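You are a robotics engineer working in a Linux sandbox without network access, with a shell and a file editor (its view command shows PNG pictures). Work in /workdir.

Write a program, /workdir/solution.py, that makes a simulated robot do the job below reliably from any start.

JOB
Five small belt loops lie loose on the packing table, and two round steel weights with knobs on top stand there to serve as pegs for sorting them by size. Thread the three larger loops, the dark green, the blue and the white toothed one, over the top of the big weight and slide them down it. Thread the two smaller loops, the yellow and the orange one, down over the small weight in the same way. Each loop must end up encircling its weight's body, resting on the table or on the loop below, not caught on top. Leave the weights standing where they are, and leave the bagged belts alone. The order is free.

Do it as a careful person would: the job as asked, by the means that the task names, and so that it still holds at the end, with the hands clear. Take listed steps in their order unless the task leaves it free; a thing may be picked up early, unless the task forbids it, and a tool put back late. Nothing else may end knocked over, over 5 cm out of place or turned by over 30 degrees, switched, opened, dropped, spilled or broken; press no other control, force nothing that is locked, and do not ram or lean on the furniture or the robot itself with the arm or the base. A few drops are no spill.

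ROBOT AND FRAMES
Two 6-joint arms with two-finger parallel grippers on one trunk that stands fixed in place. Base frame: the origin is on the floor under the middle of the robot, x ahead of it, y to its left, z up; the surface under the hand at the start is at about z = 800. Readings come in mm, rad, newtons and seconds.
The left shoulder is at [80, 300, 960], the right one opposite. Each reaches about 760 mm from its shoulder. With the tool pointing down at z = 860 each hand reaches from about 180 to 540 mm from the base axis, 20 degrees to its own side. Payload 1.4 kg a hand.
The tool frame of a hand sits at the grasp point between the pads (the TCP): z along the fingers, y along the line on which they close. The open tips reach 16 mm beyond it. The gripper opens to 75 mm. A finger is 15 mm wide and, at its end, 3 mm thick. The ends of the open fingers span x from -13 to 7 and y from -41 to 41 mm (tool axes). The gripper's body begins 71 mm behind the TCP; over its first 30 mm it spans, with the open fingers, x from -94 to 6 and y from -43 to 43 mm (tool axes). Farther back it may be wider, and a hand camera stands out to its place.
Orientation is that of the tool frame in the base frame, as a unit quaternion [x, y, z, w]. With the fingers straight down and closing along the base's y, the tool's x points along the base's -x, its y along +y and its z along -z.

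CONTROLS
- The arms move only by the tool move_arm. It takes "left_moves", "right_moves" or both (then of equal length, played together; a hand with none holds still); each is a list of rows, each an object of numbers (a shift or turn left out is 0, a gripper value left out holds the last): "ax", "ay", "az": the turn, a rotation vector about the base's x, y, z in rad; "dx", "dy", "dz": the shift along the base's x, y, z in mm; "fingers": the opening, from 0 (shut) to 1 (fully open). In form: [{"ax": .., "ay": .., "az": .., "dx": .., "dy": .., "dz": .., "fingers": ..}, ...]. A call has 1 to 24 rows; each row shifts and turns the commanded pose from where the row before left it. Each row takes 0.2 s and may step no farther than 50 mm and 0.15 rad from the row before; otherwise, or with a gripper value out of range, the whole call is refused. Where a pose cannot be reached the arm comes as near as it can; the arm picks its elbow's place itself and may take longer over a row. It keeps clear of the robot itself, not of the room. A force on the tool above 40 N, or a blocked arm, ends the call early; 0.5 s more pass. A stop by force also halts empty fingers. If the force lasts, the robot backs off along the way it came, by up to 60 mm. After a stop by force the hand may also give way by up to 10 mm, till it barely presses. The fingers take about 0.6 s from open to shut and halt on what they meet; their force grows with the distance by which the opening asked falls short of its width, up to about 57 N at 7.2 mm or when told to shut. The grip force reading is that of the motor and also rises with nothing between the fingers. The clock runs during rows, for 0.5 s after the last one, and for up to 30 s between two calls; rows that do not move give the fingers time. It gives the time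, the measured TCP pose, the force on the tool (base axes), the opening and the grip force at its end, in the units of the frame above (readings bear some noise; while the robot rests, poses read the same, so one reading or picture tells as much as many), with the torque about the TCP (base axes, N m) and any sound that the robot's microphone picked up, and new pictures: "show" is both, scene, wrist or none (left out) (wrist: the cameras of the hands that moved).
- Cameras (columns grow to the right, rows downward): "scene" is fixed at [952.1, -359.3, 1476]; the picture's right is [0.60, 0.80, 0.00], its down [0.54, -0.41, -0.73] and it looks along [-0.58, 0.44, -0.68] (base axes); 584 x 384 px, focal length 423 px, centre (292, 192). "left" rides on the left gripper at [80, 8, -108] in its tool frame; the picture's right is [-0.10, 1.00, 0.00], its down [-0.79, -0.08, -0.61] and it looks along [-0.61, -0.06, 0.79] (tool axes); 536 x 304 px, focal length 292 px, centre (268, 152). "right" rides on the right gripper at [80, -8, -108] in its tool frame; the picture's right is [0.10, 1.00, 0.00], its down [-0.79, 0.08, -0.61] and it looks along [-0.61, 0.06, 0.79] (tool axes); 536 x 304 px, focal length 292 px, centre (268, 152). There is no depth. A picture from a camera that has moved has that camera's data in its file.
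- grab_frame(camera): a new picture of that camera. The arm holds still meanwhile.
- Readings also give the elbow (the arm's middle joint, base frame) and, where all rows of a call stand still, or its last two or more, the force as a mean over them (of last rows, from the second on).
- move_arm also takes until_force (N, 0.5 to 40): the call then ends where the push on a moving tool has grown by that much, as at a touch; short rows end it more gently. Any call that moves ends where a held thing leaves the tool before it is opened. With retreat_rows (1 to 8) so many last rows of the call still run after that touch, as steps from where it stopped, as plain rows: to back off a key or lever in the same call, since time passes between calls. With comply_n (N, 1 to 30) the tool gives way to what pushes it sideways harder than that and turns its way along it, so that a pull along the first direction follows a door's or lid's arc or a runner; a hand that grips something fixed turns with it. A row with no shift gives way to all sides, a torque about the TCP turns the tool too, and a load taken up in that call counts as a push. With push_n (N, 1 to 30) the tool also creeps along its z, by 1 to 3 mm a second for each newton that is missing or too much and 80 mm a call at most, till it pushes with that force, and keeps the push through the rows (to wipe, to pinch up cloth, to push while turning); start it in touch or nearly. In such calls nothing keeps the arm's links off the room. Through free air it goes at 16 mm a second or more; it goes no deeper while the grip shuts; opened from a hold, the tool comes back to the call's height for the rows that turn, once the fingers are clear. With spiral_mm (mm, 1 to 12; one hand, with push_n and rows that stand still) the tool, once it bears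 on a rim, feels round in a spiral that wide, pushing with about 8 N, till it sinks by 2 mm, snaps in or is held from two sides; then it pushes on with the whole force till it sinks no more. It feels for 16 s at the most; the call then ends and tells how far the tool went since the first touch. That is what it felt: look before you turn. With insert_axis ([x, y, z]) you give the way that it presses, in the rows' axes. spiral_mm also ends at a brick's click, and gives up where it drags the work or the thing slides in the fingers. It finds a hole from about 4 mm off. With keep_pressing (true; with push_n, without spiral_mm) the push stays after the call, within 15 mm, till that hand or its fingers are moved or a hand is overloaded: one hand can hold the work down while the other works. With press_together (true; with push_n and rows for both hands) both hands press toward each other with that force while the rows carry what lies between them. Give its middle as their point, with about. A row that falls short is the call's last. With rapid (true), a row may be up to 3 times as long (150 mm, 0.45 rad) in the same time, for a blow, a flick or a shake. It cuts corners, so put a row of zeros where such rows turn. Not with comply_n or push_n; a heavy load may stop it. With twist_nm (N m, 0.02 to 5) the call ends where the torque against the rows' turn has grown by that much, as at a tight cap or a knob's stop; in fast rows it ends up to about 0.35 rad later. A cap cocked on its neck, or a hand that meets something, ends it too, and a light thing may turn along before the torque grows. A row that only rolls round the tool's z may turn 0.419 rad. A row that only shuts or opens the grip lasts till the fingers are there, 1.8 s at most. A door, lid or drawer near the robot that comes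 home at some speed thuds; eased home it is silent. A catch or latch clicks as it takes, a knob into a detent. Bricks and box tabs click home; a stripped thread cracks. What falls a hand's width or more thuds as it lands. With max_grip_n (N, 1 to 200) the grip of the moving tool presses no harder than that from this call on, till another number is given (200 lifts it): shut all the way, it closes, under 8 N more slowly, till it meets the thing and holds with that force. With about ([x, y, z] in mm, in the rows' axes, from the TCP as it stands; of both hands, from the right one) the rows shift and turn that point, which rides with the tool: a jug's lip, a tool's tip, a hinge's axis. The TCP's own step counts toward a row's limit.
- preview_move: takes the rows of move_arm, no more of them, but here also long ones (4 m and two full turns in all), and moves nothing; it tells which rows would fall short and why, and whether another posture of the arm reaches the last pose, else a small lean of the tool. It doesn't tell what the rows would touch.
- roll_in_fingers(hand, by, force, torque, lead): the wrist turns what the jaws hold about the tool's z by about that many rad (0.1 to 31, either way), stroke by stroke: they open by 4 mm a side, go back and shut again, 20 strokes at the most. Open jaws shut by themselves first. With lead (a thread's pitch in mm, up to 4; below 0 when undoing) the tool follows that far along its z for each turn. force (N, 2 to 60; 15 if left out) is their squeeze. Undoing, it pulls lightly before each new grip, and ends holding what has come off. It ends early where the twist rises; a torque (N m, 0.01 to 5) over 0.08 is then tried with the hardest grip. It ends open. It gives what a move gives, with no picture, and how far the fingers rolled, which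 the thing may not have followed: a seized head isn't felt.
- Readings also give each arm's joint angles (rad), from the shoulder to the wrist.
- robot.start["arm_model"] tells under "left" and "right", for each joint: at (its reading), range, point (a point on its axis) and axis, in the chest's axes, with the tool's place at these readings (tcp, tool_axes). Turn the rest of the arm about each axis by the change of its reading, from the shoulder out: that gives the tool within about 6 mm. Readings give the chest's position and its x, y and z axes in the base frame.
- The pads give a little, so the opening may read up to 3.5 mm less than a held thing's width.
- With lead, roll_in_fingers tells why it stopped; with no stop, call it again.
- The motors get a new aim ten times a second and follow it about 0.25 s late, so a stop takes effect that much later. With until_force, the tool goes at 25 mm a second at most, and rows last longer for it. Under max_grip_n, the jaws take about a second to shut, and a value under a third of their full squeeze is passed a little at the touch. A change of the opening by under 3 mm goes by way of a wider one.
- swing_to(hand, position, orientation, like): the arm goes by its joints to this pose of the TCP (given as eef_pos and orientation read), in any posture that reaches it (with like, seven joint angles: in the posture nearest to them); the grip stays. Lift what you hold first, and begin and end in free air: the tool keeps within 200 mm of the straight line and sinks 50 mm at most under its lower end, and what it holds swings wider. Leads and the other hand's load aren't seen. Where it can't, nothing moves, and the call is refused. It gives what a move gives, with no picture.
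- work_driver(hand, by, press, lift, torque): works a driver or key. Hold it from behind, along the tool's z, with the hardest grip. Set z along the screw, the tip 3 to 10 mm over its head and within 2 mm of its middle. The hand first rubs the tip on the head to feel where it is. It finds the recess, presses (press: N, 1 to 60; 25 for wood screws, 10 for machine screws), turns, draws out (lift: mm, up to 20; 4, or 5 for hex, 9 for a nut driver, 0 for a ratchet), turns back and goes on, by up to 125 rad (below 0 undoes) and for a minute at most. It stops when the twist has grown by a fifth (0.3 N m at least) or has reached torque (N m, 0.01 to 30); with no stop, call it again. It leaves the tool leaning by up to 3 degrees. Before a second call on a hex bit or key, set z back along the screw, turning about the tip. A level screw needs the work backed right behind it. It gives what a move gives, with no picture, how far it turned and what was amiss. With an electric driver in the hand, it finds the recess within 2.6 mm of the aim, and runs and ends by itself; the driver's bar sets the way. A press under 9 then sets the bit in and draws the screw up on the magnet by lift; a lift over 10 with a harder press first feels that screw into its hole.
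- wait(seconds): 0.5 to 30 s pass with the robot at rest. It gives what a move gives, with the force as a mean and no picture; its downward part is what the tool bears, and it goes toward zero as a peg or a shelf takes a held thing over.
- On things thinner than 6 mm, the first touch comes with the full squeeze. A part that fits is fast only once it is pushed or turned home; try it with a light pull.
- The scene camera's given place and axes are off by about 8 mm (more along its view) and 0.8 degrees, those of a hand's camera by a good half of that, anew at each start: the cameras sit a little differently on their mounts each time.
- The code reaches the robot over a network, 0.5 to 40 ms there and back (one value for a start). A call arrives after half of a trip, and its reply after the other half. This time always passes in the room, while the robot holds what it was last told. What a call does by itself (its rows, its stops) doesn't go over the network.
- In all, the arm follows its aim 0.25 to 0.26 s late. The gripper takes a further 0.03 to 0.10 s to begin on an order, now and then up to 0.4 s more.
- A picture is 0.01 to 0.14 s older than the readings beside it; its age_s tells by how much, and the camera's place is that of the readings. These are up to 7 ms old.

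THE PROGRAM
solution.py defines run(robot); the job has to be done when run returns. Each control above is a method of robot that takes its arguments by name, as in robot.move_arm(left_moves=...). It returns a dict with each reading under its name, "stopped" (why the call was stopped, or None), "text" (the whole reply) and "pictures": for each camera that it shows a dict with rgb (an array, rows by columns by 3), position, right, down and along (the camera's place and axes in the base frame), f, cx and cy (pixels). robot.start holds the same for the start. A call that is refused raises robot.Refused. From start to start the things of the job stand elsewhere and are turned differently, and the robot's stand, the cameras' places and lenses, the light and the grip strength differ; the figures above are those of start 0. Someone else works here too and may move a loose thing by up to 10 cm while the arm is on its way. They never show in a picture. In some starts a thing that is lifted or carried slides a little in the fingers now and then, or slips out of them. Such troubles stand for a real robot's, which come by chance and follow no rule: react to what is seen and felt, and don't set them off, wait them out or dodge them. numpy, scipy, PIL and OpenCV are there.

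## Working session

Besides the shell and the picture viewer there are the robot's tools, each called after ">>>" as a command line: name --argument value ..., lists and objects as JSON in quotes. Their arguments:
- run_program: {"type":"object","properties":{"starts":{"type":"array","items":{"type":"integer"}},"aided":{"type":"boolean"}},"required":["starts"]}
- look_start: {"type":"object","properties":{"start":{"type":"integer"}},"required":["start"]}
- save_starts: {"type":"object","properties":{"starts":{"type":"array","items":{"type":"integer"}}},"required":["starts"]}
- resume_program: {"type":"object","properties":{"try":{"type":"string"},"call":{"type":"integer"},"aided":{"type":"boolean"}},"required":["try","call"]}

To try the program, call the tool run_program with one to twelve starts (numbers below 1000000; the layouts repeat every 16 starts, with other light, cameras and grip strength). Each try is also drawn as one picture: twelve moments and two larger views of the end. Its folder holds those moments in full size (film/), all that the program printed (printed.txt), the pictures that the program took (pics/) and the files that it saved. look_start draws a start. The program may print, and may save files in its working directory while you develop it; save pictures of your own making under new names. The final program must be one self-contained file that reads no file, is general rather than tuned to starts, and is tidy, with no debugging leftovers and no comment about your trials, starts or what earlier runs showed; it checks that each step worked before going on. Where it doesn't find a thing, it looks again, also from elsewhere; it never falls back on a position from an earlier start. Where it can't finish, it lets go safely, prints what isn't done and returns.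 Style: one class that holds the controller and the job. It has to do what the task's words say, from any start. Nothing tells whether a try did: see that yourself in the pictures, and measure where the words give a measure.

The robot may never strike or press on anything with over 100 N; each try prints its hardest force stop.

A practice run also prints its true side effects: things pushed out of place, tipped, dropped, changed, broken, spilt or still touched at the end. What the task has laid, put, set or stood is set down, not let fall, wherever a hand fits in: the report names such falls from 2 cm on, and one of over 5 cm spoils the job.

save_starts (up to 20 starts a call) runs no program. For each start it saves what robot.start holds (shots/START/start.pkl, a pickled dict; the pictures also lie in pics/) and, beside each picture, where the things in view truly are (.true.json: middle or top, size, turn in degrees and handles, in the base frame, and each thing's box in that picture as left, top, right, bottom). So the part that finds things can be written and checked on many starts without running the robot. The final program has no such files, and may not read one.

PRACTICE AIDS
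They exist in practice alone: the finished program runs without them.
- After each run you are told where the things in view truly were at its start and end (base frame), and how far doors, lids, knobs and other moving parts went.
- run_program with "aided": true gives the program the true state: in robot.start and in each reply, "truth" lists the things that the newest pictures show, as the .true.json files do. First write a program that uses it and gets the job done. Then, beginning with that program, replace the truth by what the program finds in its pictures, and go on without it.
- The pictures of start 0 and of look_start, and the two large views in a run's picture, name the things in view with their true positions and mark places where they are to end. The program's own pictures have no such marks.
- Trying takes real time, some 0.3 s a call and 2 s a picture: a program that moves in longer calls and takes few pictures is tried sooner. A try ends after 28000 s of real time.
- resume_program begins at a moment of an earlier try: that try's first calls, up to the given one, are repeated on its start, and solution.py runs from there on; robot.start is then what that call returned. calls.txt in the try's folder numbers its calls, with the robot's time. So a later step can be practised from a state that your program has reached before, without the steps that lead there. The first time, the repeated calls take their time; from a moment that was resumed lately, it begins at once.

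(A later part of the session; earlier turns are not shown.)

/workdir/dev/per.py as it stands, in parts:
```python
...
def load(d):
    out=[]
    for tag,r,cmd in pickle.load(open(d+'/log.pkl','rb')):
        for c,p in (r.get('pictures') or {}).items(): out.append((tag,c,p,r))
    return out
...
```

View /workdir/view/s.png

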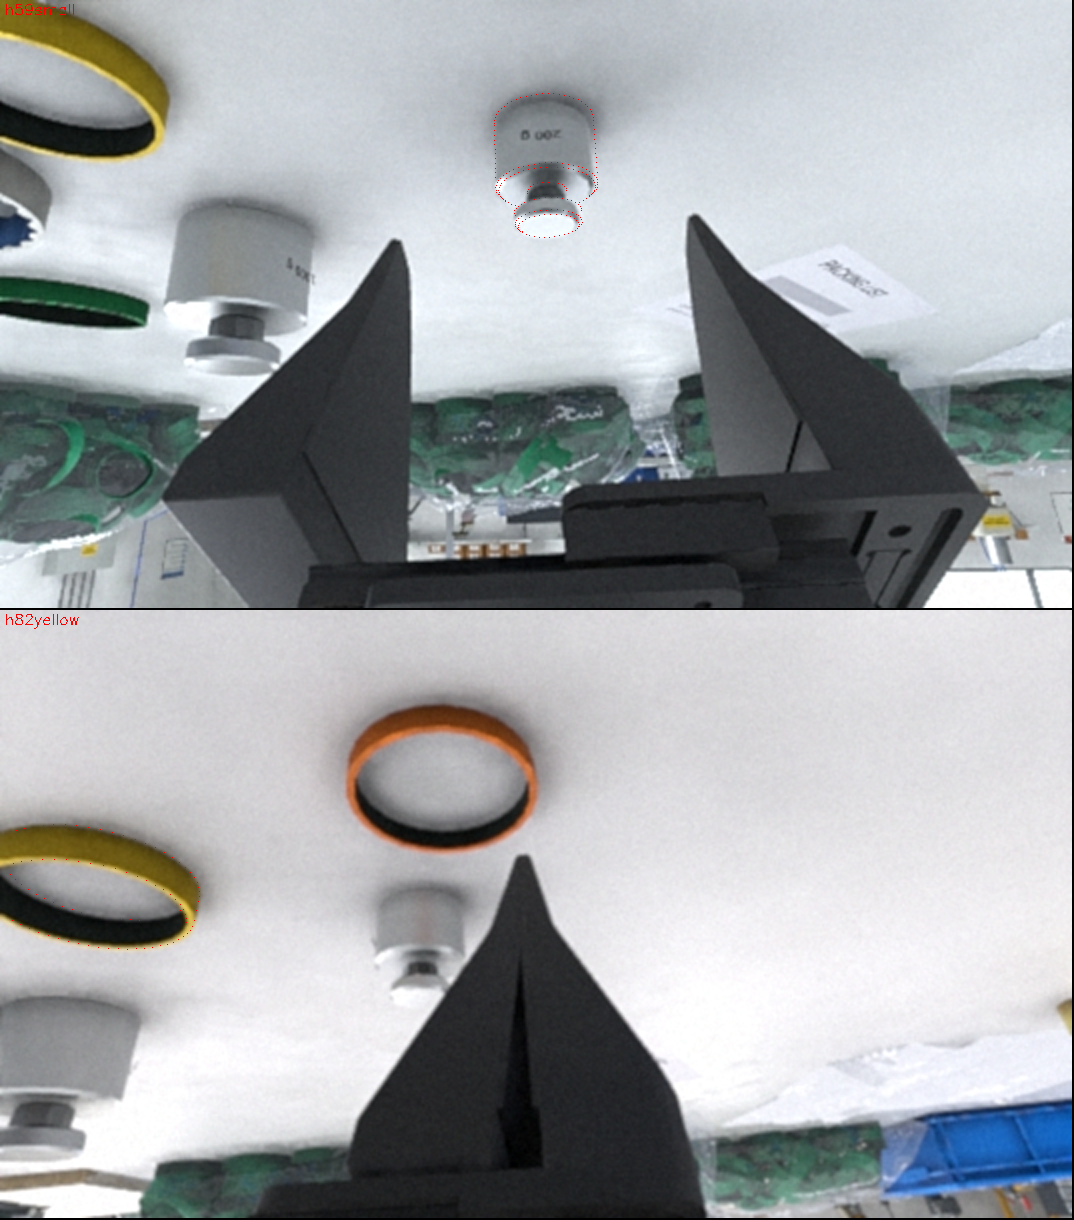

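```bash
cd /workdir; for r in 004 005 006 007 008 009 010 011 012 013 014 015 016; do echo "== $r"; cut -c1-210 runs/${r}_*/printed.txt | grep -v "^    {" | head -32; done | head -230
```

```text
== 004
 right t 1.1 aim [ 400. -300.  950.] err [-2.9  0.4 -5.8] rot [-0.3  0.9  0.5] F [-0.9, 1.2, -2.6] op 74.9 0.1 
 right t 5.1 aim [ 611. -147.  870.] err [-1.1 -3.9  6.4] rot [-0.4 -0.2 -0.7] F [-6.1, -1.6, -1.9] op 74.9 0.0 
Traceback (most recent call last):
  File "solution.py", line 81, in run
    c=np.array(t['centre'])*[1,1,0]; y=rad(35)
               ~^^^^^^^^^^
TypeError: 'NoneType' object is not subscriptable
== 005
 right t 1.1 aim [ 400. -300.  950.] err [-2.9  0.4 -6. ] rot [-0.3  0.8  0.5] F [-0.9, 1.2, -2.6] op 74.9 0.1 
 right t 4.1 aim [ 611. -147.  850.] err [-0.3 -3.4  4.4] rot [-0.3 -0.3 -0.6] F [1.1, -0.2, -0.7] op 74.9 0.0 
touch right t 5.3 aim [ 611. -147.  800.] err [-1.  -3.3 50.1] rot [-0.1 -0.2 -0.4] F [-8.0, -0.7, -0.9] op 74.9 0.2 stopped in row 3 (right hand): the force on the tool changed by as much as was asked; the com
 right t 6.4 aim [ 610.  -150.3  851.1] err [1.1 1.5 4.7] rot [ 0.1 -0.2  0.1] F [-5.3, -0.3, -0.2] op 74.9 0.2 
squeeze right t 8.1 aim [ 610.  -150.3  851.1] err [1.  1.6 4.8] rot [ 0.2 -0.2  0.1] F [-4.2, 0.0, -0.7] op 45.1 0.1 
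squeeze right t 9.9 aim [ 610.  -150.3  851.1] err [1.3 2.1 3.9] rot [ 0.2 -0.3  0.2] F [2.1, -0.4, 1.3] op 34.1 0.0 
squeeze right t 11.6 aim [ 610.  -150.3  851.1] err [0.8 2.  4.6] rot [0.1 0.  0.2] F [-0.9, -0.7, -0.6] op 23.0 0.0 
squeeze right t 13.3 aim [ 610.  -150.3  851.1] err [0.4 1.8 2.2] rot [0.1 0.  0.2] F [0.4, -0.2, 0.9] op 11.0 0.1 
squeeze right t 15.2 aim [ 610.  -150.3  851.1] err [0.4 1.9 2.1] rot [0.1 0.  0.2] F [0.7, 0.0, 1.1] op 74.9 0.1 
 right t 16.4 aim [ 610.  -150.3  890.1] err [1.5 3.1 2. ] rot [ 0.1 -0.1  0.3] F [-5.3, -1.6, -0.7] op 74.9 0.1 
 right t 17.6 aim [ 628.4 -162.1  890.1] err [-9.2 11.3  0.9] rot [-0.   0.4  0.5] F [1.6, 2.2, -1.1] op 30.2 0.0 
 right t 19.5 aim [ 628.4 -162.1  848.1] err [-13.3   9.2  -1.7] rot [-0.2  0.9  0.5] F [-9.4, -2.4, -0.5] op 30.2 0.1 
 right t 21.4 aim [ 628.4 -162.1  848.1] err [-13.1   9.4  -1.3] rot [-0.1  0.9  0.4] F [-7.1, -1.5, -1.5] op 0.0 41.6 
 right t 23.0 aim [ 628.4 -162.1  930.1] err [-11.3   9.4 -32.9] rot [-0.   0.4  0.5] F [5.2, 1.4, -1.2] op 0.0 41.9 
== 006
 right t 1.1 aim [ 400. -300.  950.] err [-2.9  0.4 -5.8] rot [-0.3  0.9  0.5] F [-0.9, 1.2, -2.6] op 74.9 0.1 
 right t 4.2 aim [ 611. -147.  850.] err [-1.  -3.3  5.7] rot [-0.1  0.  -0.7] F [-6.0, -1.2, -1.5] op 74.9 0.0 
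down right t 6.1 aim [ 611. -147.  812.] err [ 2.1 -2.3  8.2] rot [-0.1 -0.6 -0.8] F [0.2, -0.5, 0.8] op 74.9 0.1 
squeeze right t 7.8 aim [ 611. -147.  812.] err [ 2.  -2.1  7.7] rot [ 0.  -0.6 -0.7] F [-0.2, -0.2, 2.6] op 45.1 0.5 
squeeze right t 10.2 aim [ 611. -147.  812.] err [ 1.6 -2.   7. ] rot [-0.  -0.5 -0.7] F [0.0, 0.4, 1.5] op 33.6 0.5 
squeeze right t 11.9 aim [ 611. -147.  812.] err [ 1.6 -2.   7. ] rot [ 0.  -0.6 -0.7] F [-0.6, -0.3, 1.0] op 23.0 8.3 
squeeze right t 13.5 aim [ 611. -147.  812.] err [ 1.7 -2.   7. ] rot [ 0.  -0.6 -0.7] F [-2.9, -0.6, 1.4] op 21.4 55.4 
squeeze right t 15.2 aim [ 611. -147.  812.] err [ 1.2 -2.2  5.9] rot [ 0.  -0.5 -0.5] F [-3.6, -0.5, 0.8] op 74.6 0.0 
 right t 16.3 aim [ 611. -147.  852.] err [ -6.   -3.7 -11.3] rot [-0.4  1.5 -0.6] F [-0.2, -0.8, -1.7] op 74.6 0.2 
 right t 17.5 aim [ 629.4 -162.1  852. ] err [-0.1  1.7  7.5] rot [-0.1 -0.9 -0.2] F [-6.8, -0.6, 0.5] op 29.8 0.0 
 right t 19.2 aim [ 629.4 -162.1  812. ] err [2.5 0.5 7.5] rot [-0.1 -0.8 -0. ] F [1.0, 0.9, 1.5] op 29.8 0.1 
 right t 21.1 aim [ 629.4 -162.1  812. ] err [2.8 0.8 7.7] rot [-0.1 -0.9 -0.2] F [0.0, -0.1, 2.2] op 1.7 57.7 
 right t 23.2 aim [ 609.4 -162.1  882. ] err [-0.9 -0.8 -8. ] rot [-0.3  0.5  0.1] F [2.5, 0.2, -1.1] op 1.7 57.0 
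== 007
 right t 1.1 aim [ 400. -300.  950.] err [-2.9  0.4 -5.8] rot [-0.3  0.9  0.5] F [-0.9, 1.2, -2.6] op 74.9 0.1 
 right t 4.8 aim [ 611. -147.  850.] err [-1.  -3.3  5.7] rot [-0.1  0.  -0.7] F [-5.9, -1.2, -1.5] op 15.4 0.0 
 right t 5.7 aim [ 604.4 -154.5  840. ] err [-3.5 -0.2 -5.3] rot [-0.4  1.  -0.4] F [4.5, 2.0, 0.2] op 15.4 0.2 
down right t 7.4 aim [ 604.4 -154.5  810. ] err [1.2 1.  7.7] rot [-0.  -0.6 -0.4] F [-0.2, 0.6, 2.0] op 15.4 0.0 
spread right t 13.7 aim [ 604.4 -154.5  810. ] err [1.6 1.1 7.5] rot [-0.1 -0.9 -0.1] F [-0.8, 0.5, 1.7] op 28.3 0.1 
spread right t 20.0 aim [ 604.4 -154.5  810. ] err [2.  1.4 7.8] rot [ 0.  -0.9 -0.2] F [1.7, 0.5, 1.5] op 28.8 0.1 
spread right t 26.4 aim [ 604.4 -154.5  810. ] err [2.6 1.7 8. ] rot [ 0.1 -1.2 -0.2] F [2.9, 0.7, 2.6] op 29.3 0.1 
spread right t 32.7 aim [ 604.4 -154.5  810. ] err [3.1 1.5 8.2] rot [ 0.4 -1.2 -0.1] F [1.0, 0.2, 2.8] op 29.5 0.1 
spread right t 39.0 aim [ 604.4 -154.5  810. ] err [3.3 1.5 8.1] rot [ 0.3 -1.4 -0.1] F [-0.5, 0.1, 2.3] op 30.0 0.1 
spread right t 45.3 aim [ 604.4 -154.5  810. ] err [3.8 1.2 8.4] rot [ 0.4 -1.3 -0.1] F [-0.9, 1.3, 1.0] op 30.5 0.0 
spread right t 51.7 aim [ 604.4 -154.5  810. ] err [4.1 1.7 8.6] rot [ 0.4 -1.3 -0.1] F [-2.4, 0.1, 1.5] op 30.7 0.0 
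 right t 54.0 aim [ 594.4 -154.5  870. ] err [ -4.   -1.1 -10.7] rot [-0.1  1.2 -0. ] F [-0.8, 0.4, -1.9] op 31.0 0.0 
 right t 56.3 aim [ 470. -320.  880.] err [ 0.2  2.4 -2.8] rot [0.1 0.4 0.5] F [5.0, 1.2, 0.5] op 31.2 0.0 
 right t 58.4 aim [ 470. -320.  812.] err [0.1 1.7 4.3] rot [ 0.1 -0.4  0.5] F [-1.1, 0.9, 2.1] op 31.2 0.1 
 right t 60.4 aim [ 470. -320.  812.] err [0.3 1.4 2.9] rot [-0.  -0.6  0.4] F [-0.6, -0.3, 1.2] op 15.1 0.0 
 right t 61.7 aim [ 450. -320.  880.] err [-4.9  1.5 -7.1] rot [0.1 0.5 0.1] F [-0.7, 0.3, -1.4] op 15.1 0.1 
 right t 63.8 aim [ 474. -319.  860.] err [-2.2 -0.9  2.3] rot [ 0.4 -0.3 -0.7] F [-5.1, -1.0, -0.5] op 15.1 0.0 
 right t 64.7 aim [ 474. -319.  840.] err [ 1.1 -1.   5.2] rot [ 0.5 -0.8 -0.7] F [1.2, 0.7, 0.8] op 15.1 0.1 
 right t 65.9 aim [ 472.9 -318.   834.8] err [ 1.4 -1.6  5.8] rot [ 0.5 -0.8 -0.6] F [0.2, -0.9, 1.1] op 15.1 0.1 
 right t 67.6 aim [ 472.9 -318.   808.8] err [ 2.5 -0.5  7.4] rot [ 0.5 -0.9 -0.5] F [-1.1, -0.7, 3.2] op 15.1 0.1 
spread right t 73.9 aim [ 472.9 -318.   808.8] err [ 2.3 -1.9  7.6] rot [-0.1 -0.8 -0.4] F [-4.3, -0.3, 2.6] op 25.9 0.0 
spread right t 80.2 aim [ 472.9 -318.   808.8] err [ 2.1 -1.7  7.7] rot [-0.3 -0.7 -0.1] F [-2.1, 0.1, 3.0] op 26.4 0.1 
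 right t 81.9 aim [ 472.9 -318.   808.8] err [ 2.2 -1.3  7.4] rot [-0.3 -0.8 -0. ] F [4.5, -1.2, 2.8] op 15.4 0.1 
 right t 83.1 aim [ 474. -319.  860.] err [-3.4 -0.7 -6.9] rot [-0.1  1.  -0.3] F [-0.1, 0.1, -1.8] op 15.4 0.2 
 right t 85.4 aim [ 474. -319.  860.] err [-0.4 -1.9 -4.1] rot [-0.1  0.5 -0.6] F [5.9, 0.1, -0.7] op 15.4 0.2 
 right t 86.3 aim [ 474. -319.  840.] err [-0.5 -1.6  2.5] rot [-0.1 -0.4 -0.5] F [3.4, 0.4, 1.0] op 15.4 0.0 
 right t 87.4 aim [ 474.5 -317.4  837.5] err [-0.1 -1.5  3.6] rot [-0.1 -0.7 -0.4] F [1.5, -0.7, 0.1] op 15.4 0.1 
 right t 89.1 aim [ 474.5 -317.4  811.5] err [ 1.4 -1.2  6.2] rot [ 0.  -0.9 -0.4] F [0.0, -0.4, 1.7] op 15.4 0.0 
spread right t 95.5 aim [ 474.5 -317.4  811.5] err [ 1.8 -1.4  5.7] rot [-0.  -1.  -0.2] F [-3.5, 1.0, 2.7] op 28.3 0.0 
spread right t 103.8 aim [ 474.5 -317.4  811.5] err [ 1.6 -0.8  6.2] rot [-0.1 -0.8  0. ] F [-1.3, -0.4, 1.0] op 28.6 0.1 
 right t 105.9 aim [ 474.5 -317.4  811.5] err [-0.3 -1.4  5. ] rot [-0.1 -0.4 -0.1] F [-2.8, 0.6, 0.6] op 14.6 0.1 
 right t 107.0 aim [ 474. -319.  860.] err [-4.8  0.5 -7.1] rot [-0.1  1.1  0.1] F [-0.6, 0.0, -2.8] op 14.6 0.1 
== 008
 right t 1.1 aim [ 400. -300.  950.] err [-3.2 -1.1 -4.6] rot [0.2 1.1 0.1] F [0.0, -0.6, -2.1] op 74.9 0.1 
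 right t 3.9 aim [466. -48. 910.] err [-2.  -2.4  4.2] rot [ 0.1  0.1 -0.4] F [-5.0, -2.8, -1.0] op 74.9 0.1 
 right t 6.6 aim [466. -48. 835.] err [2.5 0.2 7.4] rot [ 0.5 -0.5 -0.3] F [0.4, 0.1, 1.6] op 74.9 0.0 
gauge right t 9.7 aim [466. -48. 835.] err [1.8 0.7 4.4] rot [ 0.4 -0.4 -0.1] F [-3.2, -3.4, 0.9] op 58.5 8.9 
 right t 11.4 aim [466. -48. 835.] err [2.1 0.6 4.3] rot [ 0.5 -0.5 -0.1] F [1.4, 0.4, 0.4] op 74.5 0.0 
 right t 12.8 aim [466. -48. 910.] err [ 0.4 -3.1 -9.2] rot [-0.3  0.9 -0.2] F [0.7, 0.6, -2.0] op 74.5 0.1 
 right t 16.7 aim [ 523.7 -242.1  860. ] err [-3.   2.   4.7] rot [ 0.2 -0.2  0.6] F [-3.7, -0.3, 1.4] op 26.1 0.0 
 right t 17.6 aim [ 523.7 -242.1  840. ] err [-0.6  2.3  6. ] rot [ 0.2 -0.5  0.6] F [-0.7, 0.7, 1.6] op 26.1 0.0 
 right t 18.8 aim [ 524.3 -244.5  834. ] err [0.  3.6 7.4] rot [ 0.2 -0.6  0.5] F [-0.7, 0.9, 1.5] op 26.1 0.1 
 right t 19.9 aim [ 523.7 -245.7  832.6] err [0.5 2.2 7.2] rot [ 0.2 -0.6  0.1] F [0.3, 0.2, 1.2] op 26.1 0.1 
 right t 21.4 aim [ 523.7 -245.7  811.6] err [-0.2  2.1  7.8] rot [ 0.2 -0.6  0.1] F [-0.1, 0.4, 1.3] op 26.1 0.1 
 right t 23.3 aim [ 523.7 -245.7  811.6] err [0.3 2.  7.6] rot [ 0.4 -0.6  0.2] F [-0.4, 0.1, 2.1] op 3.5 58.1 
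       green ([543.0, -227.0, 808.0], 139.0, 4, [799.0, 817.0], [83.0, 49.0, 13.0]) W ([466.0, -48.0, 833.0], 0)
 right t 24.7 aim [ 523.7 -242.1  910. ] err [-3.1  0.4 -5.6] rot [0.1 1.2 0.2] F [2.6, 0.4, -1.7] op 3.5 57.9 
 right t 27.8 aim [474.8 -70.  895. ] err [-1.3 -1.2  1.3] rot [-0.1 -0.1 -0.4] F [-4.1, -2.9, -0.9] op 3.5 58.3 
       green ([466.0, -51.0, 883.0], -154.0, 3, [874.0, 892.0], [83.0, 49.0, 13.0]) W ([466.0, -48.0, 833.0], 0)
 right t 28.9 aim [474.8 -67.  895. ] err [-0.5 -1.4  1.9] rot [-0.1 -0.4 -0.2] F [-3.0, -2.2, -1.3] op 3.5 58.1 
       green ([467.0, -48.0, 884.0], -153.0, 2, [875.0, 892.0], [83.0, 49.0, 13.0]) W ([466.0, -48.0, 833.0], 0)
 right t 30.1 aim [473.8 -67.  895. ] err [-0.  -0.3  2.1] rot [ 0.  -0.3 -0.1] F [-2.2, -2.3, -0.6] op 3.5 57.9 
       green ([466.0, -47.0, 884.0], -153.0, 2, [875.0, 892.0], [83.0, 49.0, 13.0]) W ([466.0, -48.0, 833.0], 0)
 right t 31.2 aim [473.8 -68.  895. ] err [0.3 0.2 2.1] rot [ 0.  -0.3 -0.1] F [-2.1, -0.8, -0.6] op 3.5 57.8 
 right t 33.0 aim [473.8 -68.  885. ] err [-0.2 -0.   5.5] rot [ 0.  -0.3 -0.1] F [-1.4, -1.3, 0.9] op 3.5 58.3 
       green ([466.0, -47.0, 877.0], -153.0, 2, [869.0, 885.0], [83.0, 49.0, 13.0]) W ([466.0, -48.0, 833.0], 0)
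 right t 34.7 aim [473.8 -68.  875. ] err [0.6 0.1 8. ] rot [ 0.1 -0.7 -0.1] F [3.2, 1.1, 3.8] op 3.5 58.1 
       green ([466.0, -47.0, 870.0], -153.0, 2, [862.0, 878.0], [83.0, 49.0, 13.0]) W ([466.0, -48.0, 833.0], 0)
 right t 36.4 aim [473.8 -68.  865. ] err [ 0.5  0.5 17.5] rot [ 0.1 -0.7 -0.1] F [3.5, 2.9, 8.9] op 3.5 58.5 
       green ([466.0, -47.0, 870.0], -153.0, 2, [862.0, 878.0], [83.0, 49.0, 13.0]) W ([466.0, -48.0, 833.0], 0)
 right t 38.2 aim [473.8 -68.  855. ] err [ 0.9  0.6 27.1] rot [ 0.3 -1.  -0.1] F [2.7, 1.4, 11.8] op 3.5 57.3 
       green ([466.0, -47.0, 870.0], -153.0, 2, [862.0, 877.0], [83.0, 49.0, 13.0]) W ([466.0, -48.0, 833.0], 0)
 right t 39.9 aim [473.8 -68.  845. ] err [ 0.6  0.9 36.6] rot [ 0.6 -1.6 -0.1] F [-0.8, -0.4, 14.0] op 3.5 58.3 
       green ([466.0, -47.0, 870.0], -153.0, 2, [863.0, 877.0], [83.0, 49.0, 13.0]) W ([466.0, -48.0, 833.0], 0)
 right t 41.6 aim [473.8 -68.  835. ] err [ 1.1  1.1 46. ] rot [ 0.8 -1.8 -0.2] F [-1.5, -2.1, 17.1] op 3.5 58.8 
== 009
 right t 32.3 aim [476.1 -71.2 897.1] err [-1.2  1.8  0. ] rot [0. 0. 0.] F [-1.5, -0.6, -0.6] op 3.5 58.2 
       green ([466.0, -47.0, 884.0], -153.0, 2, [875.0, 892.0], [83.0, 49.0, 13.0]) W ([466.0, -48.0, 833.0], 0)
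 right t 33.9 aim [476.1 -71.2 889.1] err [-0.9  0.7  1.9] rot [-0.1 -0.1 -0. ] F [-1.4, 0.8, 1.4] op 3.5 57.8 
       green ([466.0, -48.0, 878.0], -153.0, 2, [869.0, 886.0], [83.0, 49.0, 13.0]) W ([466.0, -48.0, 833.0], 0)
 right t 35.4 aim [476.1 -71.2 881.1] err [0.2 1.4 4.6] rot [ 0.1 -0.3  0. ] F [-0.5, -0.2, 1.6] op 3.5 57.5 
       green ([467.0, -47.0, 872.0], -153.0, 2, [864.0, 880.0], [83.0, 49.0, 13.0]) W ([466.0, -48.0, 833.0], 0)
 right t 37.0 aim [476.1 -71.2 873.1] err [0.1 1.7 9.7] rot [ 0.1 -0.3  0. ] F [0.1, 0.4, 4.5] op 3.5 58.0 
       green ([467.0, -47.0, 870.0], -153.0, 2, [862.0, 878.0], [83.0, 49.0, 13.0]) W ([466.0, -48.0, 833.0], 0)
 right t 38.5 aim [476.1 -71.2 865.1] err [ 0.3  1.7 17.3] rot [ 0.1 -0.3  0. ] F [3.2, 2.3, 8.4] op 3.5 58.1 
       green ([467.0, -47.0, 870.0], -153.0, 2, [862.0, 878.0], [83.0, 49.0, 13.0]) W ([466.0, -48.0, 833.0], 0)
pull
 right t 40.1 aim [480.3 -78.  865.1] err [-3.4  7.3 17.3] rot [0.8 0.1 0.3] F [0.2, 2.4, 7.2] op 3.5 58.1 
       green ([467.0, -47.0, 870.0], -153.0, 3, [862.0, 878.0], [83.0, 49.0, 13.0]) W ([466.0, -48.0, 833.0], 0)
 right t 41.6 aim [484.5 -84.8 865.1] err [-5.4 11.8 13.3] rot [2.  0.2 0.8] F [-2.0, 1.4, 2.7] op 3.5 58.2 
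       green ([469.0, -49.0, 866.0], -152.0, 4, [858.0, 875.0], [83.0, 49.0, 13.0]) W ([466.0, -48.0, 833.0], 0)
 right t 43.1 aim [488.7 -91.6 865.1] err [-9.1 17.8 12.1] rot [2.7 0.7 1.1] F [-4.8, 0.8, 3.3] op 3.5 58.1 
       green ([469.0, -49.0, 866.0], -152.0, 5, [856.0, 875.0], [83.0, 49.0, 13.0]) W ([466.0, -48.0, 833.0], 0)
 right t 44.7 aim [492.9 -98.4 865.1] err [-12.4  22.7  11. ] rot [3.7 1.3 1.6] F [-7.3, 1.8, 2.9] op 3.5 58.3 
       green ([469.0, -51.0, 865.0], -151.0, 6, [855.0, 875.0], [83.0, 49.0, 13.0]) W ([467.0, -50.0, 833.0], 0)
 right t 46.2 aim [ 497.1 -105.2  865.1] err [-12.   21.4   9.3] rot [4.2 1.7 1.6] F [-7.2, 1.0, 1.7] op 3.5 57.9 
       green ([474.0, -59.0, 864.0], -151.0, 7, [854.0, 874.0], [83.0, 49.0, 13.0]) W ([472.0, -57.0, 833.0], 0)
 right t 49.0 aim [481.4 -79.7 865.1] err [1.3 0.5 9.9] rot [ 0.7 -0.1  1. ] F [1.4, -0.9, 5.1] op 3.5 58.4 
       green ([474.0, -59.0, 863.0], -152.0, 4, [854.0, 872.0], [83.0, 49.0, 13.0]) W ([472.0, -57.0, 833.0], 0)
press
 right t 50.9 aim [481.4 -79.7 850.1] err [ 1.3  0.8 24.1] rot [ 0.8 -0.7  0.9] F [1.7, 0.1, 11.4] op 3.5 57.5 
       green ([474.0, -59.0, 863.0], -152.0, 3, [854.0, 871.0], [83.0, 49.0, 13.0]) W ([472.0, -57.0, 833.0], 0)
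 right t 52.9 aim [481.4 -79.7 835.1] err [ 1.5  0.8 38.2] rot [ 1.  -1.2  0.8] F [0.0, -2.1, 16.5] op 3.5 58.2 
       green ([474.0, -59.0, 863.0], -152.0, 3, [855.0, 870.0], [83.0, 49.0, 13.0]) W ([472.0, -57.0, 833.0], 0)
 right t 54.8 aim [481.4 -79.7 820.1] err [ 1.6  0.8 52.4] rot [ 1.3 -1.9  0.9] F [-3.5, -3.8, 19.6] op 3.5 57.8 
       green ([474.0, -58.0, 862.0], -152.0, 3, [854.0, 871.0], [83.0, 49.0, 13.0]) W ([472.0, -57.0, 833.0], 0)
 right t 56.7 aim [481.4 -79.7 805.1] err [ 1.8  1.2 66.4] rot [ 1.5 -2.1  0.9] F [-7.4, -5.2, 26.5] op 3.5 58.0 
       green ([475.0, -58.0, 862.0], -152.0, 3, [854.0, 871.0], [83.0, 49.0, 13.0]) W ([472.0, -57.0, 833.0], 0)
== 010
 right t 50.7 aim [482.6 -79.2 874.9] err [ 1.1 -1.4  0.2] rot [-0.4 -0.3 -0.5] F [3.0, -1.0, 5.1] op 11.3 0.0 
       green ([474.0, -57.0, 863.0], -152.0, 4, [854.0, 872.0], [83.0, 49.0, 13.0]) W ([472.0, -55.0, 833.0], 0)
 right t 53.0 aim [482.6 -79.2 924.9] err [-17.3 -10.7 -39.8] rot [-3.7  5.  -0.8] F [-6.8, -4.7, -9.0] op 11.3 0.2 
       green ([454.0, -68.0, 867.0], -152.0, 9, [853.0, 882.0], [83.0, 49.0, 13.0]) W ([452.0, -72.0, 838.0], 12)
 right t 54.8 aim [ 392.2 -100.9  880. ] err [23.4 -5.8  2.1] rot [-0.4 -3.7 -2.8] F [5.3, 0.0, 2.8] op 74.9 0.0 
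       green ([403.0, -53.0, 869.0], -158.0, 22, [846.0, 893.0], [83.0, 49.0, 13.0]) W ([414.0, -52.0, 842.0], 25)
 right t 56.5 aim [449.8 -70.2 905. ] err [ -6.9 -13.4 -21.4] rot [-3.6  2.2 -1. ] F [-5.2, -5.3, -3.8] op 43.7 0.1 
 right t 57.4 aim [449.8 -70.2 895. ] err [ -6.3 -14.5 -12.7] rot [-3.8  1.9 -1.1] F [1.6, 0.1, 2.2] op 43.7 0.0 
 right t 58.6 aim [456.  -55.8 907.7] err [ -9.6 -17.8 -22.3] rot [-4.6  3.2 -0.7] F [-5.2, -4.4, -3.2] op 43.7 0.1 
 right t 59.7 aim [459.4 -52.4 917.3] err [-12.6 -16.9 -29.6] rot [-5.   4.1 -0.6] F [-4.8, -4.4, -5.5] op 43.7 0.0 
       green ([431.0, -33.0, 868.0], -157.0, 11, [852.0, 884.0], [83.0, 49.0, 13.0]) W ([429.0, -38.0, 839.0], 14)
 right t 61.6 aim [459.4 -52.4 899.3] err [-11.9 -20.7 -14.1] rot [-5.2  3.3 -0.9] F [3.2, -0.6, 3.4] op 43.7 0.0 
       green ([432.0, -37.0, 867.0], -157.0, 9, [853.0, 881.0], [83.0, 49.0, 13.0]) W ([430.0, -40.0, 838.0], 11)
 right t 63.6 aim [459.4 -52.4 881.3] err [ -5.1 -14.8  -3. ] rot [-3.1  1.2 -0.5] F [-0.6, -2.6, 4.0] op 43.7 0.0 
       green ([440.0, -30.0, 864.0], -158.0, 6, [852.0, 875.0], [83.0, 49.0, 13.0]) W ([438.0, -29.0, 834.0], 2)
 right t 65.5 aim [459.4 -52.4 863.3] err [ -6.6 -15.6  13. ] rot [-3.4  1.5 -0.6] F [1.9, -0.6, 11.3] op 43.7 0.0 
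       green ([439.0, -31.0, 862.0], -158.0, 6, [851.0, 874.0], [83.0, 49.0, 13.0]) W ([438.0, -29.0, 833.0], 0)
 right t 67.5 aim [459.4 -52.4 845.3] err [ -6.5 -15.7  29.8] rot [-2.8  0.7 -0.6] F [-0.1, -3.6, 18.8] op 43.7 0.1 
       green ([439.0, -31.0, 862.0], -158.0, 5, [851.0, 873.0], [83.0, 49.0, 13.0]) W ([438.0, -29.0, 833.0], 0)
 right t 69.4 aim [459.4 -52.4 827.3] err [ -6.4 -15.2  46.5] rot [-2.4  0.2 -0.7] F [-5.0, -5.9, 22.9] op 43.3 0.1 
       green ([439.0, -31.0, 862.0], -158.0, 5, [852.0, 873.0], [83.0, 49.0, 13.0]) W ([438.0, -29.0, 833.0], 0)
 right t 71.3 aim [459.4 -52.4 809.3] err [ -6.8 -15.3  60.3] rot [-2.3  0.1 -0.6] F [-6.6, -7.6, 29.3] op 43.3 0.1 
       green ([439.0, -31.0, 862.0], -158.0, 4, [852.0, 872.0], [83.0, 49.0, 13.0]) W ([438.0, -29.0, 833.0], 0)
 right t 72.7 aim [449.8 -70.2 910. ] err [ -4.8  -5.1 -32. ] rot [-3.   2.  -0.7] F [-3.0, -2.2, -7.3] op 44.1 0.6 
       green ([430.0, -36.0, 862.0], -159.0, 6, [851.0, 874.0], [83.0, 49.0, 13.0]) W ([429.0, -34.0, 833.0], 0)
== 011
 right t 1.1 aim [ 400. -300.  950.] err [-2.7 -0.9 -4.7] rot [0.2 1.  0.1] F [0.3, -0.7, -1.8] op 74.9 0.1 
long axis squeeze
 right t 4.7 aim [ 551.8 -211.7  860. ] err [-1.9 -3.   3.9] rot [-0.4  0.1 -0.4] F [-6.3, -1.0, -0.4] op 74.9 0.1 
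 right t 5.6 aim [ 551.8 -211.7  840. ] err [ 3.2 -2.1  7.7] rot [-0.3 -0.7 -0.4] F [0.5, 0.5, 2.2] op 74.9 0.0 
 right t 6.7 aim [ 548.5 -209.6  832.3] err [ 2.9 -1.7  4.2] rot [-0.2 -0.4 -0. ] F [5.3, -0.2, 2.1] op 74.9 0.0 
 right t 7.8 aim [ 548.9 -210.   835.8] err [ 2.1 -1.6  0.3] rot [-0.2 -0.4 -0. ] F [1.5, 0.0, 0.9] op 74.9 0.1 
 right t 9.4 aim [ 548.9 -210.   814.8] err [ 4.  -2.1  7.9] rot [-0.2 -0.8 -0.2] F [0.6, -0.1, 2.1] op 74.9 0.2 
       green ([541.0, -226.0, 806.0], 143.0, 0, [800.0, 813.0], [83.0, 49.0, 13.0]) W ([466.0, -48.0, 833.0], 0)
 right t 11.1 aim [ 548.9 -210.   814.8] err [ 4.4 -2.1  6.8] rot [-0.3 -1.  -0.2] F [1.0, -0.4, 1.1] op 67.9 0.2 
       green ([541.0, -226.0, 806.0], 143.0, 0, [800.0, 813.0], [83.0, 49.0, 13.0]) W ([466.0, -48.0, 833.0], 0)
 right t 12.8 aim [ 548.9 -210.   814.8] err [ 4.4 -2.2  6.5] rot [-0.1 -0.9 -0.2] F [-3.9, 0.2, 1.2] op 60.1 0.1 
       green ([538.0, -228.0, 806.0], 141.0, 0, [800.0, 813.0], [83.0, 49.0, 13.0]) W ([466.0, -48.0, 833.0], 0)
 right t 14.6 aim [ 548.9 -210.   814.8] err [ 4.8 -1.4  6.3] rot [-0.1 -1.  -0.1] F [-3.4, 0.3, 0.9] op 52.6 0.1 
       green ([535.0, -228.0, 806.0], 142.0, 0, [800.0, 813.0], [83.0, 49.0, 13.0]) W ([466.0, -48.0, 833.0], 0)
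 right t 16.3 aim [ 548.9 -210.   814.8] err [ 4.9 -1.   6.3] rot [-0.1 -1.  -0.1] F [-2.2, -0.2, 0.4] op 37.8 0.0 
       green ([534.0, -230.0, 806.0], 142.0, 0, [800.0, 813.0], [83.0, 49.0, 13.0]) W ([466.0, -48.0, 833.0], 0)
 right t 18.1 aim [ 548.9 -210.   814.8] err [ 4.9 -1.1  6.3] rot [-0.1 -1.  -0.1] F [-1.8, 0.5, 1.0] op 74.9 0.1 
 right t 19.2 aim [ 551.8 -211.7  860. ] err [-0.5 -0.7 -8.1] rot [-0.3  1.  -0.2] F [-0.8, 0.3, -1.9] op 74.9 0.1 
outside grip
 right t 23.8 aim [ 530.8 -227.5  860. ] err [ 0.1 -0.6  0.2] rot [0.3 0.4 0.1] F [-2.7, -1.5, -1.8] op 74.9 0.1 
 right t 24.7 aim [ 530.8 -227.5  840. ] err [ 3.1 -0.5  9.2] rot [ 0.5 -0.6  0.1] F [-0.4, 0.2, 1.7] op 74.9 0.1 
 right t 25.8 aim [ 527.6 -226.9  830.8] err [ 1.9 -1.1  6.7] rot [ 0.3 -0.2  0.2] F [-0.7, -0.2, 1.6] op 74.9 0.1 
 right t 26.9 aim [ 528.9 -226.4  833.3] err [ 0.1 -0.3  4.1] rot [0.3 0.1 0.2] F [-5.3, -1.9, 1.0] op 74.9 0.0 
 right t 28.4 aim [ 528.9 -226.4  812.3] err [ 1.6 -0.6  4.8] rot [ 0.4 -0.5  0.2] F [1.7, 0.8, 1.8] op 74.9 0.0 
 right t 30.4 aim [ 528.9 -226.4  812.3] err [-1.5 -3.7  4.1] rot [-0.4  0.1 -0. ] F [-0.6, -0.8, 2.7] op 45.6 0.7 
       green ([531.0, -233.0, 806.0], 140.0, 0, [800.0, 813.0], [83.0, 49.0, 13.0]) W ([466.0, -48.0, 833.0], 0)
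 right t 31.7 aim [ 530.8 -227.5  910. ] err [ -2.6  -3.5 -11.2] rot [-0.3  1.  -0.2] F [-0.2, 0.5, -2.1] op 45.6 0.5 
 right t 34.8 aim [462.5 -50.2 895. ] err [-1.4 -1.2  3.2] rot [ 0.1 -0.2 -0.6] F [-4.3, -3.0, 0.2] op 45.6 0.1 
       green ([538.0, -226.0, 806.0], 147.0, 0, [800.0, 813.0], [83.0, 49.0, 13.0]) W ([466.0, -48.0, 833.0], 0)
 right t 37.0 aim [390.5 127.8 895. ] err [ 0.6 -0.9  4.3] rot [ 0.7 -0.   0.3] F [-2.2, -4.1, 0.3] op 45.6 0.1 
       green ([538.0, -226.0, 806.0], 147.0, 0, [800.0, 813.0], [83.0, 49.0, 13.0]) W ([466.0, -48.0, 833.0], 0)
 right t 37.8 aim [318.5 305.8 895. ] err [  70.4 -172.2    4.3] rot [ 0.7 -0.2  0.1] F [-3.3, -4.5, 0.4] op 45.6 0.1 
== 012
 right t 1.1 aim [ 400. -300.  950.] err [-3.3 -0.9 -5.2] rot [0.2 1.3 0.1] F [-0.1, -0.7, -2.1] op 74.9 0.1 
 right t 4.7 aim [ 570.5 -253.4  860. ] err [-0.4 -2.4  3.8] rot [-0.4 -0.2 -0.5] F [-6.1, -0.4, -0.7] op 22.6 0.1 
 right t 5.6 aim [ 643.  -197.9  860. ] err [-42.1 -33.5   5.3] rot [ 0.2 -0.5  0.8] F [-3.3, 0.1, 1.3] op 22.6 0.0 
 right t 6.5 aim [ 643.  -197.9  840. ] err [-46.1 -33.7 -11.2] rot [-0.1  1.4  0.8] F [7.0, -0.1, -1.0] op 22.6 0.0 
 right t 7.3 aim [ 689.1 -164.1  851.2] err [-81.4 -62.4  -4. ] rot [ 0.3 -0.9  0.8] F [-2.4, -1.1, 1.5] op 22.6 0.1 
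 right t 8.0 aim [ 724.4 -135.5  844. ] err [-117.3  -90.4    1.2] rot [ 0.2 -0.7  0.8] F [-0.9, -0.9, 1.2] op 22.6 0.1 
 right t 9.5 aim [ 724.4 -135.5  823. ] err [-119.5  -89.2   -5.3] rot [0.2 0.1 0.9] F [6.7, 0.3, 2.5] op 22.6 0.0 
 right t 11.4 aim [ 724.4 -135.5  823. ] err [-119.2  -89.2   -5.3] rot [ 0.1 -0.1  0.5] F [7.0, 0.4, 0.8] op 0.0 44.5 
       green ([614.0, -170.0, 806.0], 142.0, 0, [800.0, 813.0], [83.0, 49.0, 13.0]) W ([466.0, -48.0, 833.0], 0)
 right t 13.0 aim [ 643.  -197.9  910. ] err [-119.5  -87.    -7.9] rot [-0.5  0.   0.4] F [5.2, 0.8, 0.4] op 0.0 44.6 
 right t 15.1 aim [483.6 -84.2 895. ] err [-114.9  -86.8   -5.8] rot [-0.1  0.4  1.1] F [3.1, 0.4, -0.5] op 0.0 44.4 
       green ([614.0, -170.0, 806.0], 142.0, 0, [800.0, 813.0], [83.0, 49.0, 13.0]) W ([466.0, -48.0, 833.0], 0)
== 013
 right t 1.1 aim [ 400. -300.  950.] err [-3.3 -0.9 -5.2] rot [0.2 1.3 0.1] F [-0.1, -0.7, -2.1] op 74.9 0.1 
 right t 4.7 aim [ 570.5 -253.4  860. ] err [-1.3 -2.5  4.8] rot [-0.4 -0.5 -0.5] F [-5.2, -0.4, -0.1] op 22.6 0.1 
 right t 5.6 aim [ 570.5 -253.4  840. ] err [ 0.5 -1.7  5.7] rot [-0.2 -0.4 -0.5] F [-7.6, 0.4, 0.4] op 22.6 0.0 
 right t 6.7 aim [ 570.  -251.6  834.3] err [ 2.5 -2.6  8.5] rot [-0.1 -0.9 -0.4] F [0.8, -0.9, 2.4] op 22.6 0.0 
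 right t 7.9 aim [ 567.9 -250.8  831.5] err [-0.3 -3.4  2.2] rot [-0.2 -0.1 -0.4] F [2.0, -0.4, 0.3] op 22.6 0.0 
 right t 9.4 aim [ 567.9 -250.8  810.5] err [ 3.3 -3.4  8.6] rot [-0.2 -0.7 -0.4] F [0.3, -0.4, 1.4] op 22.6 0.1 
 right t 11.3 aim [ 567.9 -250.8  810.5] err [ 3.  -3.1  8.3] rot [-0.1 -0.6 -0.3] F [0.3, 0.0, 3.5] op 7.8 57.8 
       green ([542.0, -229.0, 812.0], 144.0, 10, [798.0, 827.0], [83.0, 49.0, 13.0]) W ([466.0, -48.0, 833.0], 0)
 right t 12.7 aim [ 545.5 -253.4  910. ] err [ 1.2 -2.7 -9.3] rot [-0.3  1.  -0.3] F [0.3, 0.1, -1.3] op 7.8 58.0 
 right t 14.8 aim [483.6 -84.2 895. ] err [-2.8  0.7  0.9] rot [-0.1  0.4  0.4] F [-2.6, -1.7, -0.4] op 7.8 58.1 
       green ([464.0, -49.0, 889.0], 123.0, 10, [874.0, 904.0], [83.0, 49.0, 13.0]) W ([466.0, -48.0, 833.0], 0)
 right t 15.9 aim [485.6 -83.2 895. ] err [-1.4  0.7  3.2] rot [ 0.1 -0.1  0.3] F [-5.5, -2.7, -1.7] op 7.8 57.9 
       green ([467.0, -48.0, 891.0], 123.0, 10, [876.0, 906.0], [83.0, 49.0, 13.0]) W ([466.0, -48.0, 833.0], 0)
 right t 17.1 aim [484.6 -83.2 895. ] err [-0.5  0.8  3.3] rot [ 0.1 -0.1  0.3] F [-1.8, -1.4, -0.1] op 7.8 58.2 
       green ([467.0, -48.0, 891.0], 123.0, 10, [876.0, 906.0], [83.0, 49.0, 13.0]) W ([466.0, -48.0, 833.0], 0)
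 right t 18.2 aim [483.6 -83.2 895. ] err [0.3 1.2 3.3] rot [ 0.1 -0.1  0.3] F [1.9, 0.3, 1.2] op 7.8 58.1 
 right t 19.9 aim [483.6 -83.2 884. ] err [0.3 1.8 6.6] rot [ 0.4 -0.4  0.3] F [0.9, 0.1, 1.3] op 7.8 58.0 
```

```bash
cd /workdir; python3 -c "
import json,glob,pickle
for s in (0,5,9):
    for t in json.load(open(glob.glob('shots/%d/pics/*scene*.true.json'%s)[0]))['things']: print(s,t)
st=pickle.load(open('shots/0/start.pkl','rb')); print(st['arm_model'])
"
```

```text
0 {'name': '60 mm flat belt', 'centre': [412.0, 70.0, 806.0], 'size': [60.0, 52.0, 12.0], 'yaw': -34.0, 'tilt': 0, 'foot_top_z': [800.0, 812.0], 'box': [291, 187, 317, 209]}
0 {'name': 'check weight', 'centre': [592.0, 124.0, 819.0], 'size': [34.0, 33.0, 39.0], 'yaw': -86.0, 'tilt': 0, 'foot_top_z': [800.0, 839.0], 'box': [370, 220, 388, 242]}
0 {'name': '54 mm flat belt', 'centre': [496.0, 207.0, 804.0], 'size': [54.0, 47.0, 8.0], 'yaw': 77.0, 'tilt': 0, 'foot_top_z': [800.0, 808.0], 'box': [361, 184, 386, 202]}
0 {'name': '90 mm timing belt', 'centre': [438.0, -44.0, 808.0], 'size': [90.0, 78.0, 16.0], 'yaw': 93.0, 'tilt': 0, 'foot_top_z': [800.0, 816.0], 'box': [248, 209, 291, 245]}
0 {'name': 'check weight', 'centre': [528.0, 51.0, 833.0], 'size': [59.0, 57.0, 66.0], 'yaw': 10.0, 'tilt': 0, 'foot_top_z': [800.0, 866.0], 'box': [317, 206, 346, 244]}
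0 {'name': '90 mm flat belt', 'centre': [429.0, -193.0, 808.0], 'size': [90.0, 78.0, 16.0], 'yaw': -157.0, 'tilt': 0, 'foot_top_z': [800.0, 816.0], 'box': [181, 238, 228, 279]}
0 {'name': 'green belt', 'centre': [611.0, -147.0, 806.0], 'size': [83.0, 49.0, 13.0], 'yaw': 49.0, 'tilt': 0, 'foot_top_z': [800.0, 813.0], 'box': [254, 297, 301, 325]}
0 {'name': 'packing list', 'centre': [790.0, 280.0, 800.0], 'corners': [[662.0, 292.0, 800.0], [736.0, 163.0, 800.0], [918.0, 268.0, 801.0], [844.0, 397.0, 800.0]], 'top_z': 801.0, 'own_corners': [[736.0, 163.0, 800.0], [918.0, 268.0, 801.0], [844.0, 397.0, 800.0], [662.0, 292.0, 800.0]], 'lies_open': 1.0, 'box': [446, 219, 567, 308]}
5 {'name': '60 mm flat belt', 'centre': [463.0, 91.0, 806.0], 'size': [60.0, 52.0, 12.0], 'yaw': 177.0, 'tilt': 0, 'foot_top_z': [800.0, 812.0], 'box': [306, 208, 336, 234]}
5 {'name': 'check weight', 'centre': [564.0, 226.0, 819.0], 'size': [34.0, 33.0, 39.0], 'yaw': -21.0, 'tilt': 0, 'foot_top_z': [800.0, 839.0], 'box': [393, 229, 413, 252]}
5 {'name': '54 mm flat belt', 'centre': [498.0, 348.0, 804.0], 'size': [54.0, 47.0, 8.0], 'yaw': -107.0, 'tilt': 0, 'foot_top_z': [800.0, 808.0], 'box': [429, 197, 456, 219]}
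5 {'name': '90 mm timing belt', 'centre': [446.0, -28.0, 808.0], 'size': [90.0, 78.0, 16.0], 'yaw': 41.0, 'tilt': 0, 'foot_top_z': [800.0, 816.0], 'box': [240, 207, 285, 246]}
5 {'name': 'check weight', 'centre': [567.0, 16.0, 833.0], 'size': [59.0, 57.0, 66.0], 'yaw': -90.0, 'tilt': 0, 'foot_top_z': [800.0, 866.0], 'box': [284, 242, 316, 284]}
5 {'name': '90 mm flat belt', 'centre': [470.0, -159.0, 808.0], 'size': [90.0, 78.0, 16.0], 'yaw': 30.0, 'tilt': 0, 'foot_top_z': [800.0, 816.0], 'box': [175, 229, 223, 271]}
5 {'name': 'green belt', 'centre': [630.0, -181.0, 806.0], 'size': [83.0, 49.0, 13.0], 'yaw': -83.0, 'tilt': 0, 'foot_top_z': [800.0, 813.0], 'box': [174, 309, 224, 343]}
9 {'name': '60 mm flat belt', 'centre': [581.0, 111.0, 806.0], 'size': [60.0, 52.0, 12.0], 'yaw': -148.0, 'tilt': 0, 'foot_top_z': [800.0, 812.0], 'box': [331, 188, 357, 212]}
9 {'name': 'check weight', 'centre': [605.0, 237.0, 819.0], 'size': [34.0, 33.0, 39.0], 'yaw': -44.0, 'tilt': 0, 'foot_top_z': [800.0, 839.0], 'box': [365, 155, 380, 173]}
9 {'name': '54 mm flat belt', 'centre': [469.0, 342.0, 804.0], 'size': [54.0, 47.0, 8.0], 'yaw': -47.0, 'tilt': 0, 'foot_top_z': [800.0, 808.0], 'box': [328, 115, 348, 131]}
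9 {'name': '90 mm timing belt', 'centre': [499.0, 4.0, 808.0], 'size': [90.0, 78.0, 16.0], 'yaw': 164.0, 'tilt': 0, 'foot_top_z': [800.0, 816.0], 'box': [273, 202, 313, 239]}
9 {'name': 'check weight', 'centre': [606.0, -30.0, 833.0], 'size': [59.0, 57.0, 66.0], 'yaw': 74.0, 'tilt': 0, 'foot_top_z': [800.0, 866.0], 'box': [316, 230, 345, 264]}
9 {'name': '90 mm flat belt', 'centre': [459.0, -124.0, 808.0], 'size': [90.0, 78.0, 16.0], 'yaw': 170.0, 'tilt': 0, 'foot_top_z': [800.0, 816.0], 'box': [228, 238, 270, 279]}
9 {'name': 'green belt', 'centre': [698.0, -137.0, 806.0], 'size': [83.0, 49.0, 13.0], 'yaw': -115.0, 'tilt': 0, 'foot_top_z': [800.0, 813.0], 'box': [333, 296, 368, 329]}
{'left': {'at': [-0.00384, 0.46565, 0.0, 1.62839, 1.04161, 1.56416, -0.00593], 'range': [[-2.58309, 3.01942], [-1.53589, 2.05949], [0.0, 0.0], [0.03491, 3.05433], [-1.53589, 1.53589], [0.03491, 3.10669], [-2.05949, 2.05949]], 'point': [[60.0, 300.0, -40.9], [80.0, 300.1, 0.0], [80.0, 300.1, 0.0], [198.5, 300.5, 235.9], [440.7, 301.5, 165.4], [480.7, 301.6, 91.7], [441.4, 301.3, 56.1]], 'axis': [[0.0, 0.0, -1.0], [-0.0039, 1.0, 0.0], [0.0, 0.0, 0.0], [-0.0039, 1.0, 0.0], [-0.0039, 1.0, 0.0], [1.0, 0.0039, 0.0058], [-0.0058, 0.0065, 1.0]], 'slides': [False, False, False, False, False, False, False], 'tcp': [398.1, 300.5, -75.1], 'tool_axes': [[-1.0, 0.002, -0.0059], [0.002, 1.0, -0.0065], [0.0058, -0.0065, -1.0]]}, 'right': {'at': [0.00506, 0.46862, 0.0, 1.62926, 1.04842, 1.57795, -0.00541], 'range': [[-2.58309, 3.01942], [-1.53589, 2.05949], [0.0, 0.0], [0.03491, 3.05433], [-1.53589, 1.53589], [0.03491, 3.10669], [-2.05949, 2.05949]], 'point': [[60.0, -300.0, -40.9], [80.0, -299.9, 0.0], [80.0, -299.9, 0.0], [199.2, -299.3, 235.5], [441.2, -298.0, 164.1], [480.3, -297.8, 89.9], [440.6, -298.3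, 54.8]], 'axis': [[0.0, 0.0, 1.0], [-0.0051, 1.0, 0.0], [0.0, 0.0, 0.0], [-0.0051, 1.0, 0.0], [-0.0051, 1.0, 0.0], [-1.0, -0.0051, 0.0049], [-0.0048, -0.0071, -1.0]], 'slides': [False, False, False, False, False, False, False], 'tcp': [396.0, -299.7, -75.9], 'tool_axes': [[-0.9999, -0.0106, 0.0049], [-0.0106, 0.9999, -0.0071], [-0.0048, -0.0071, -1.0]]}}
```

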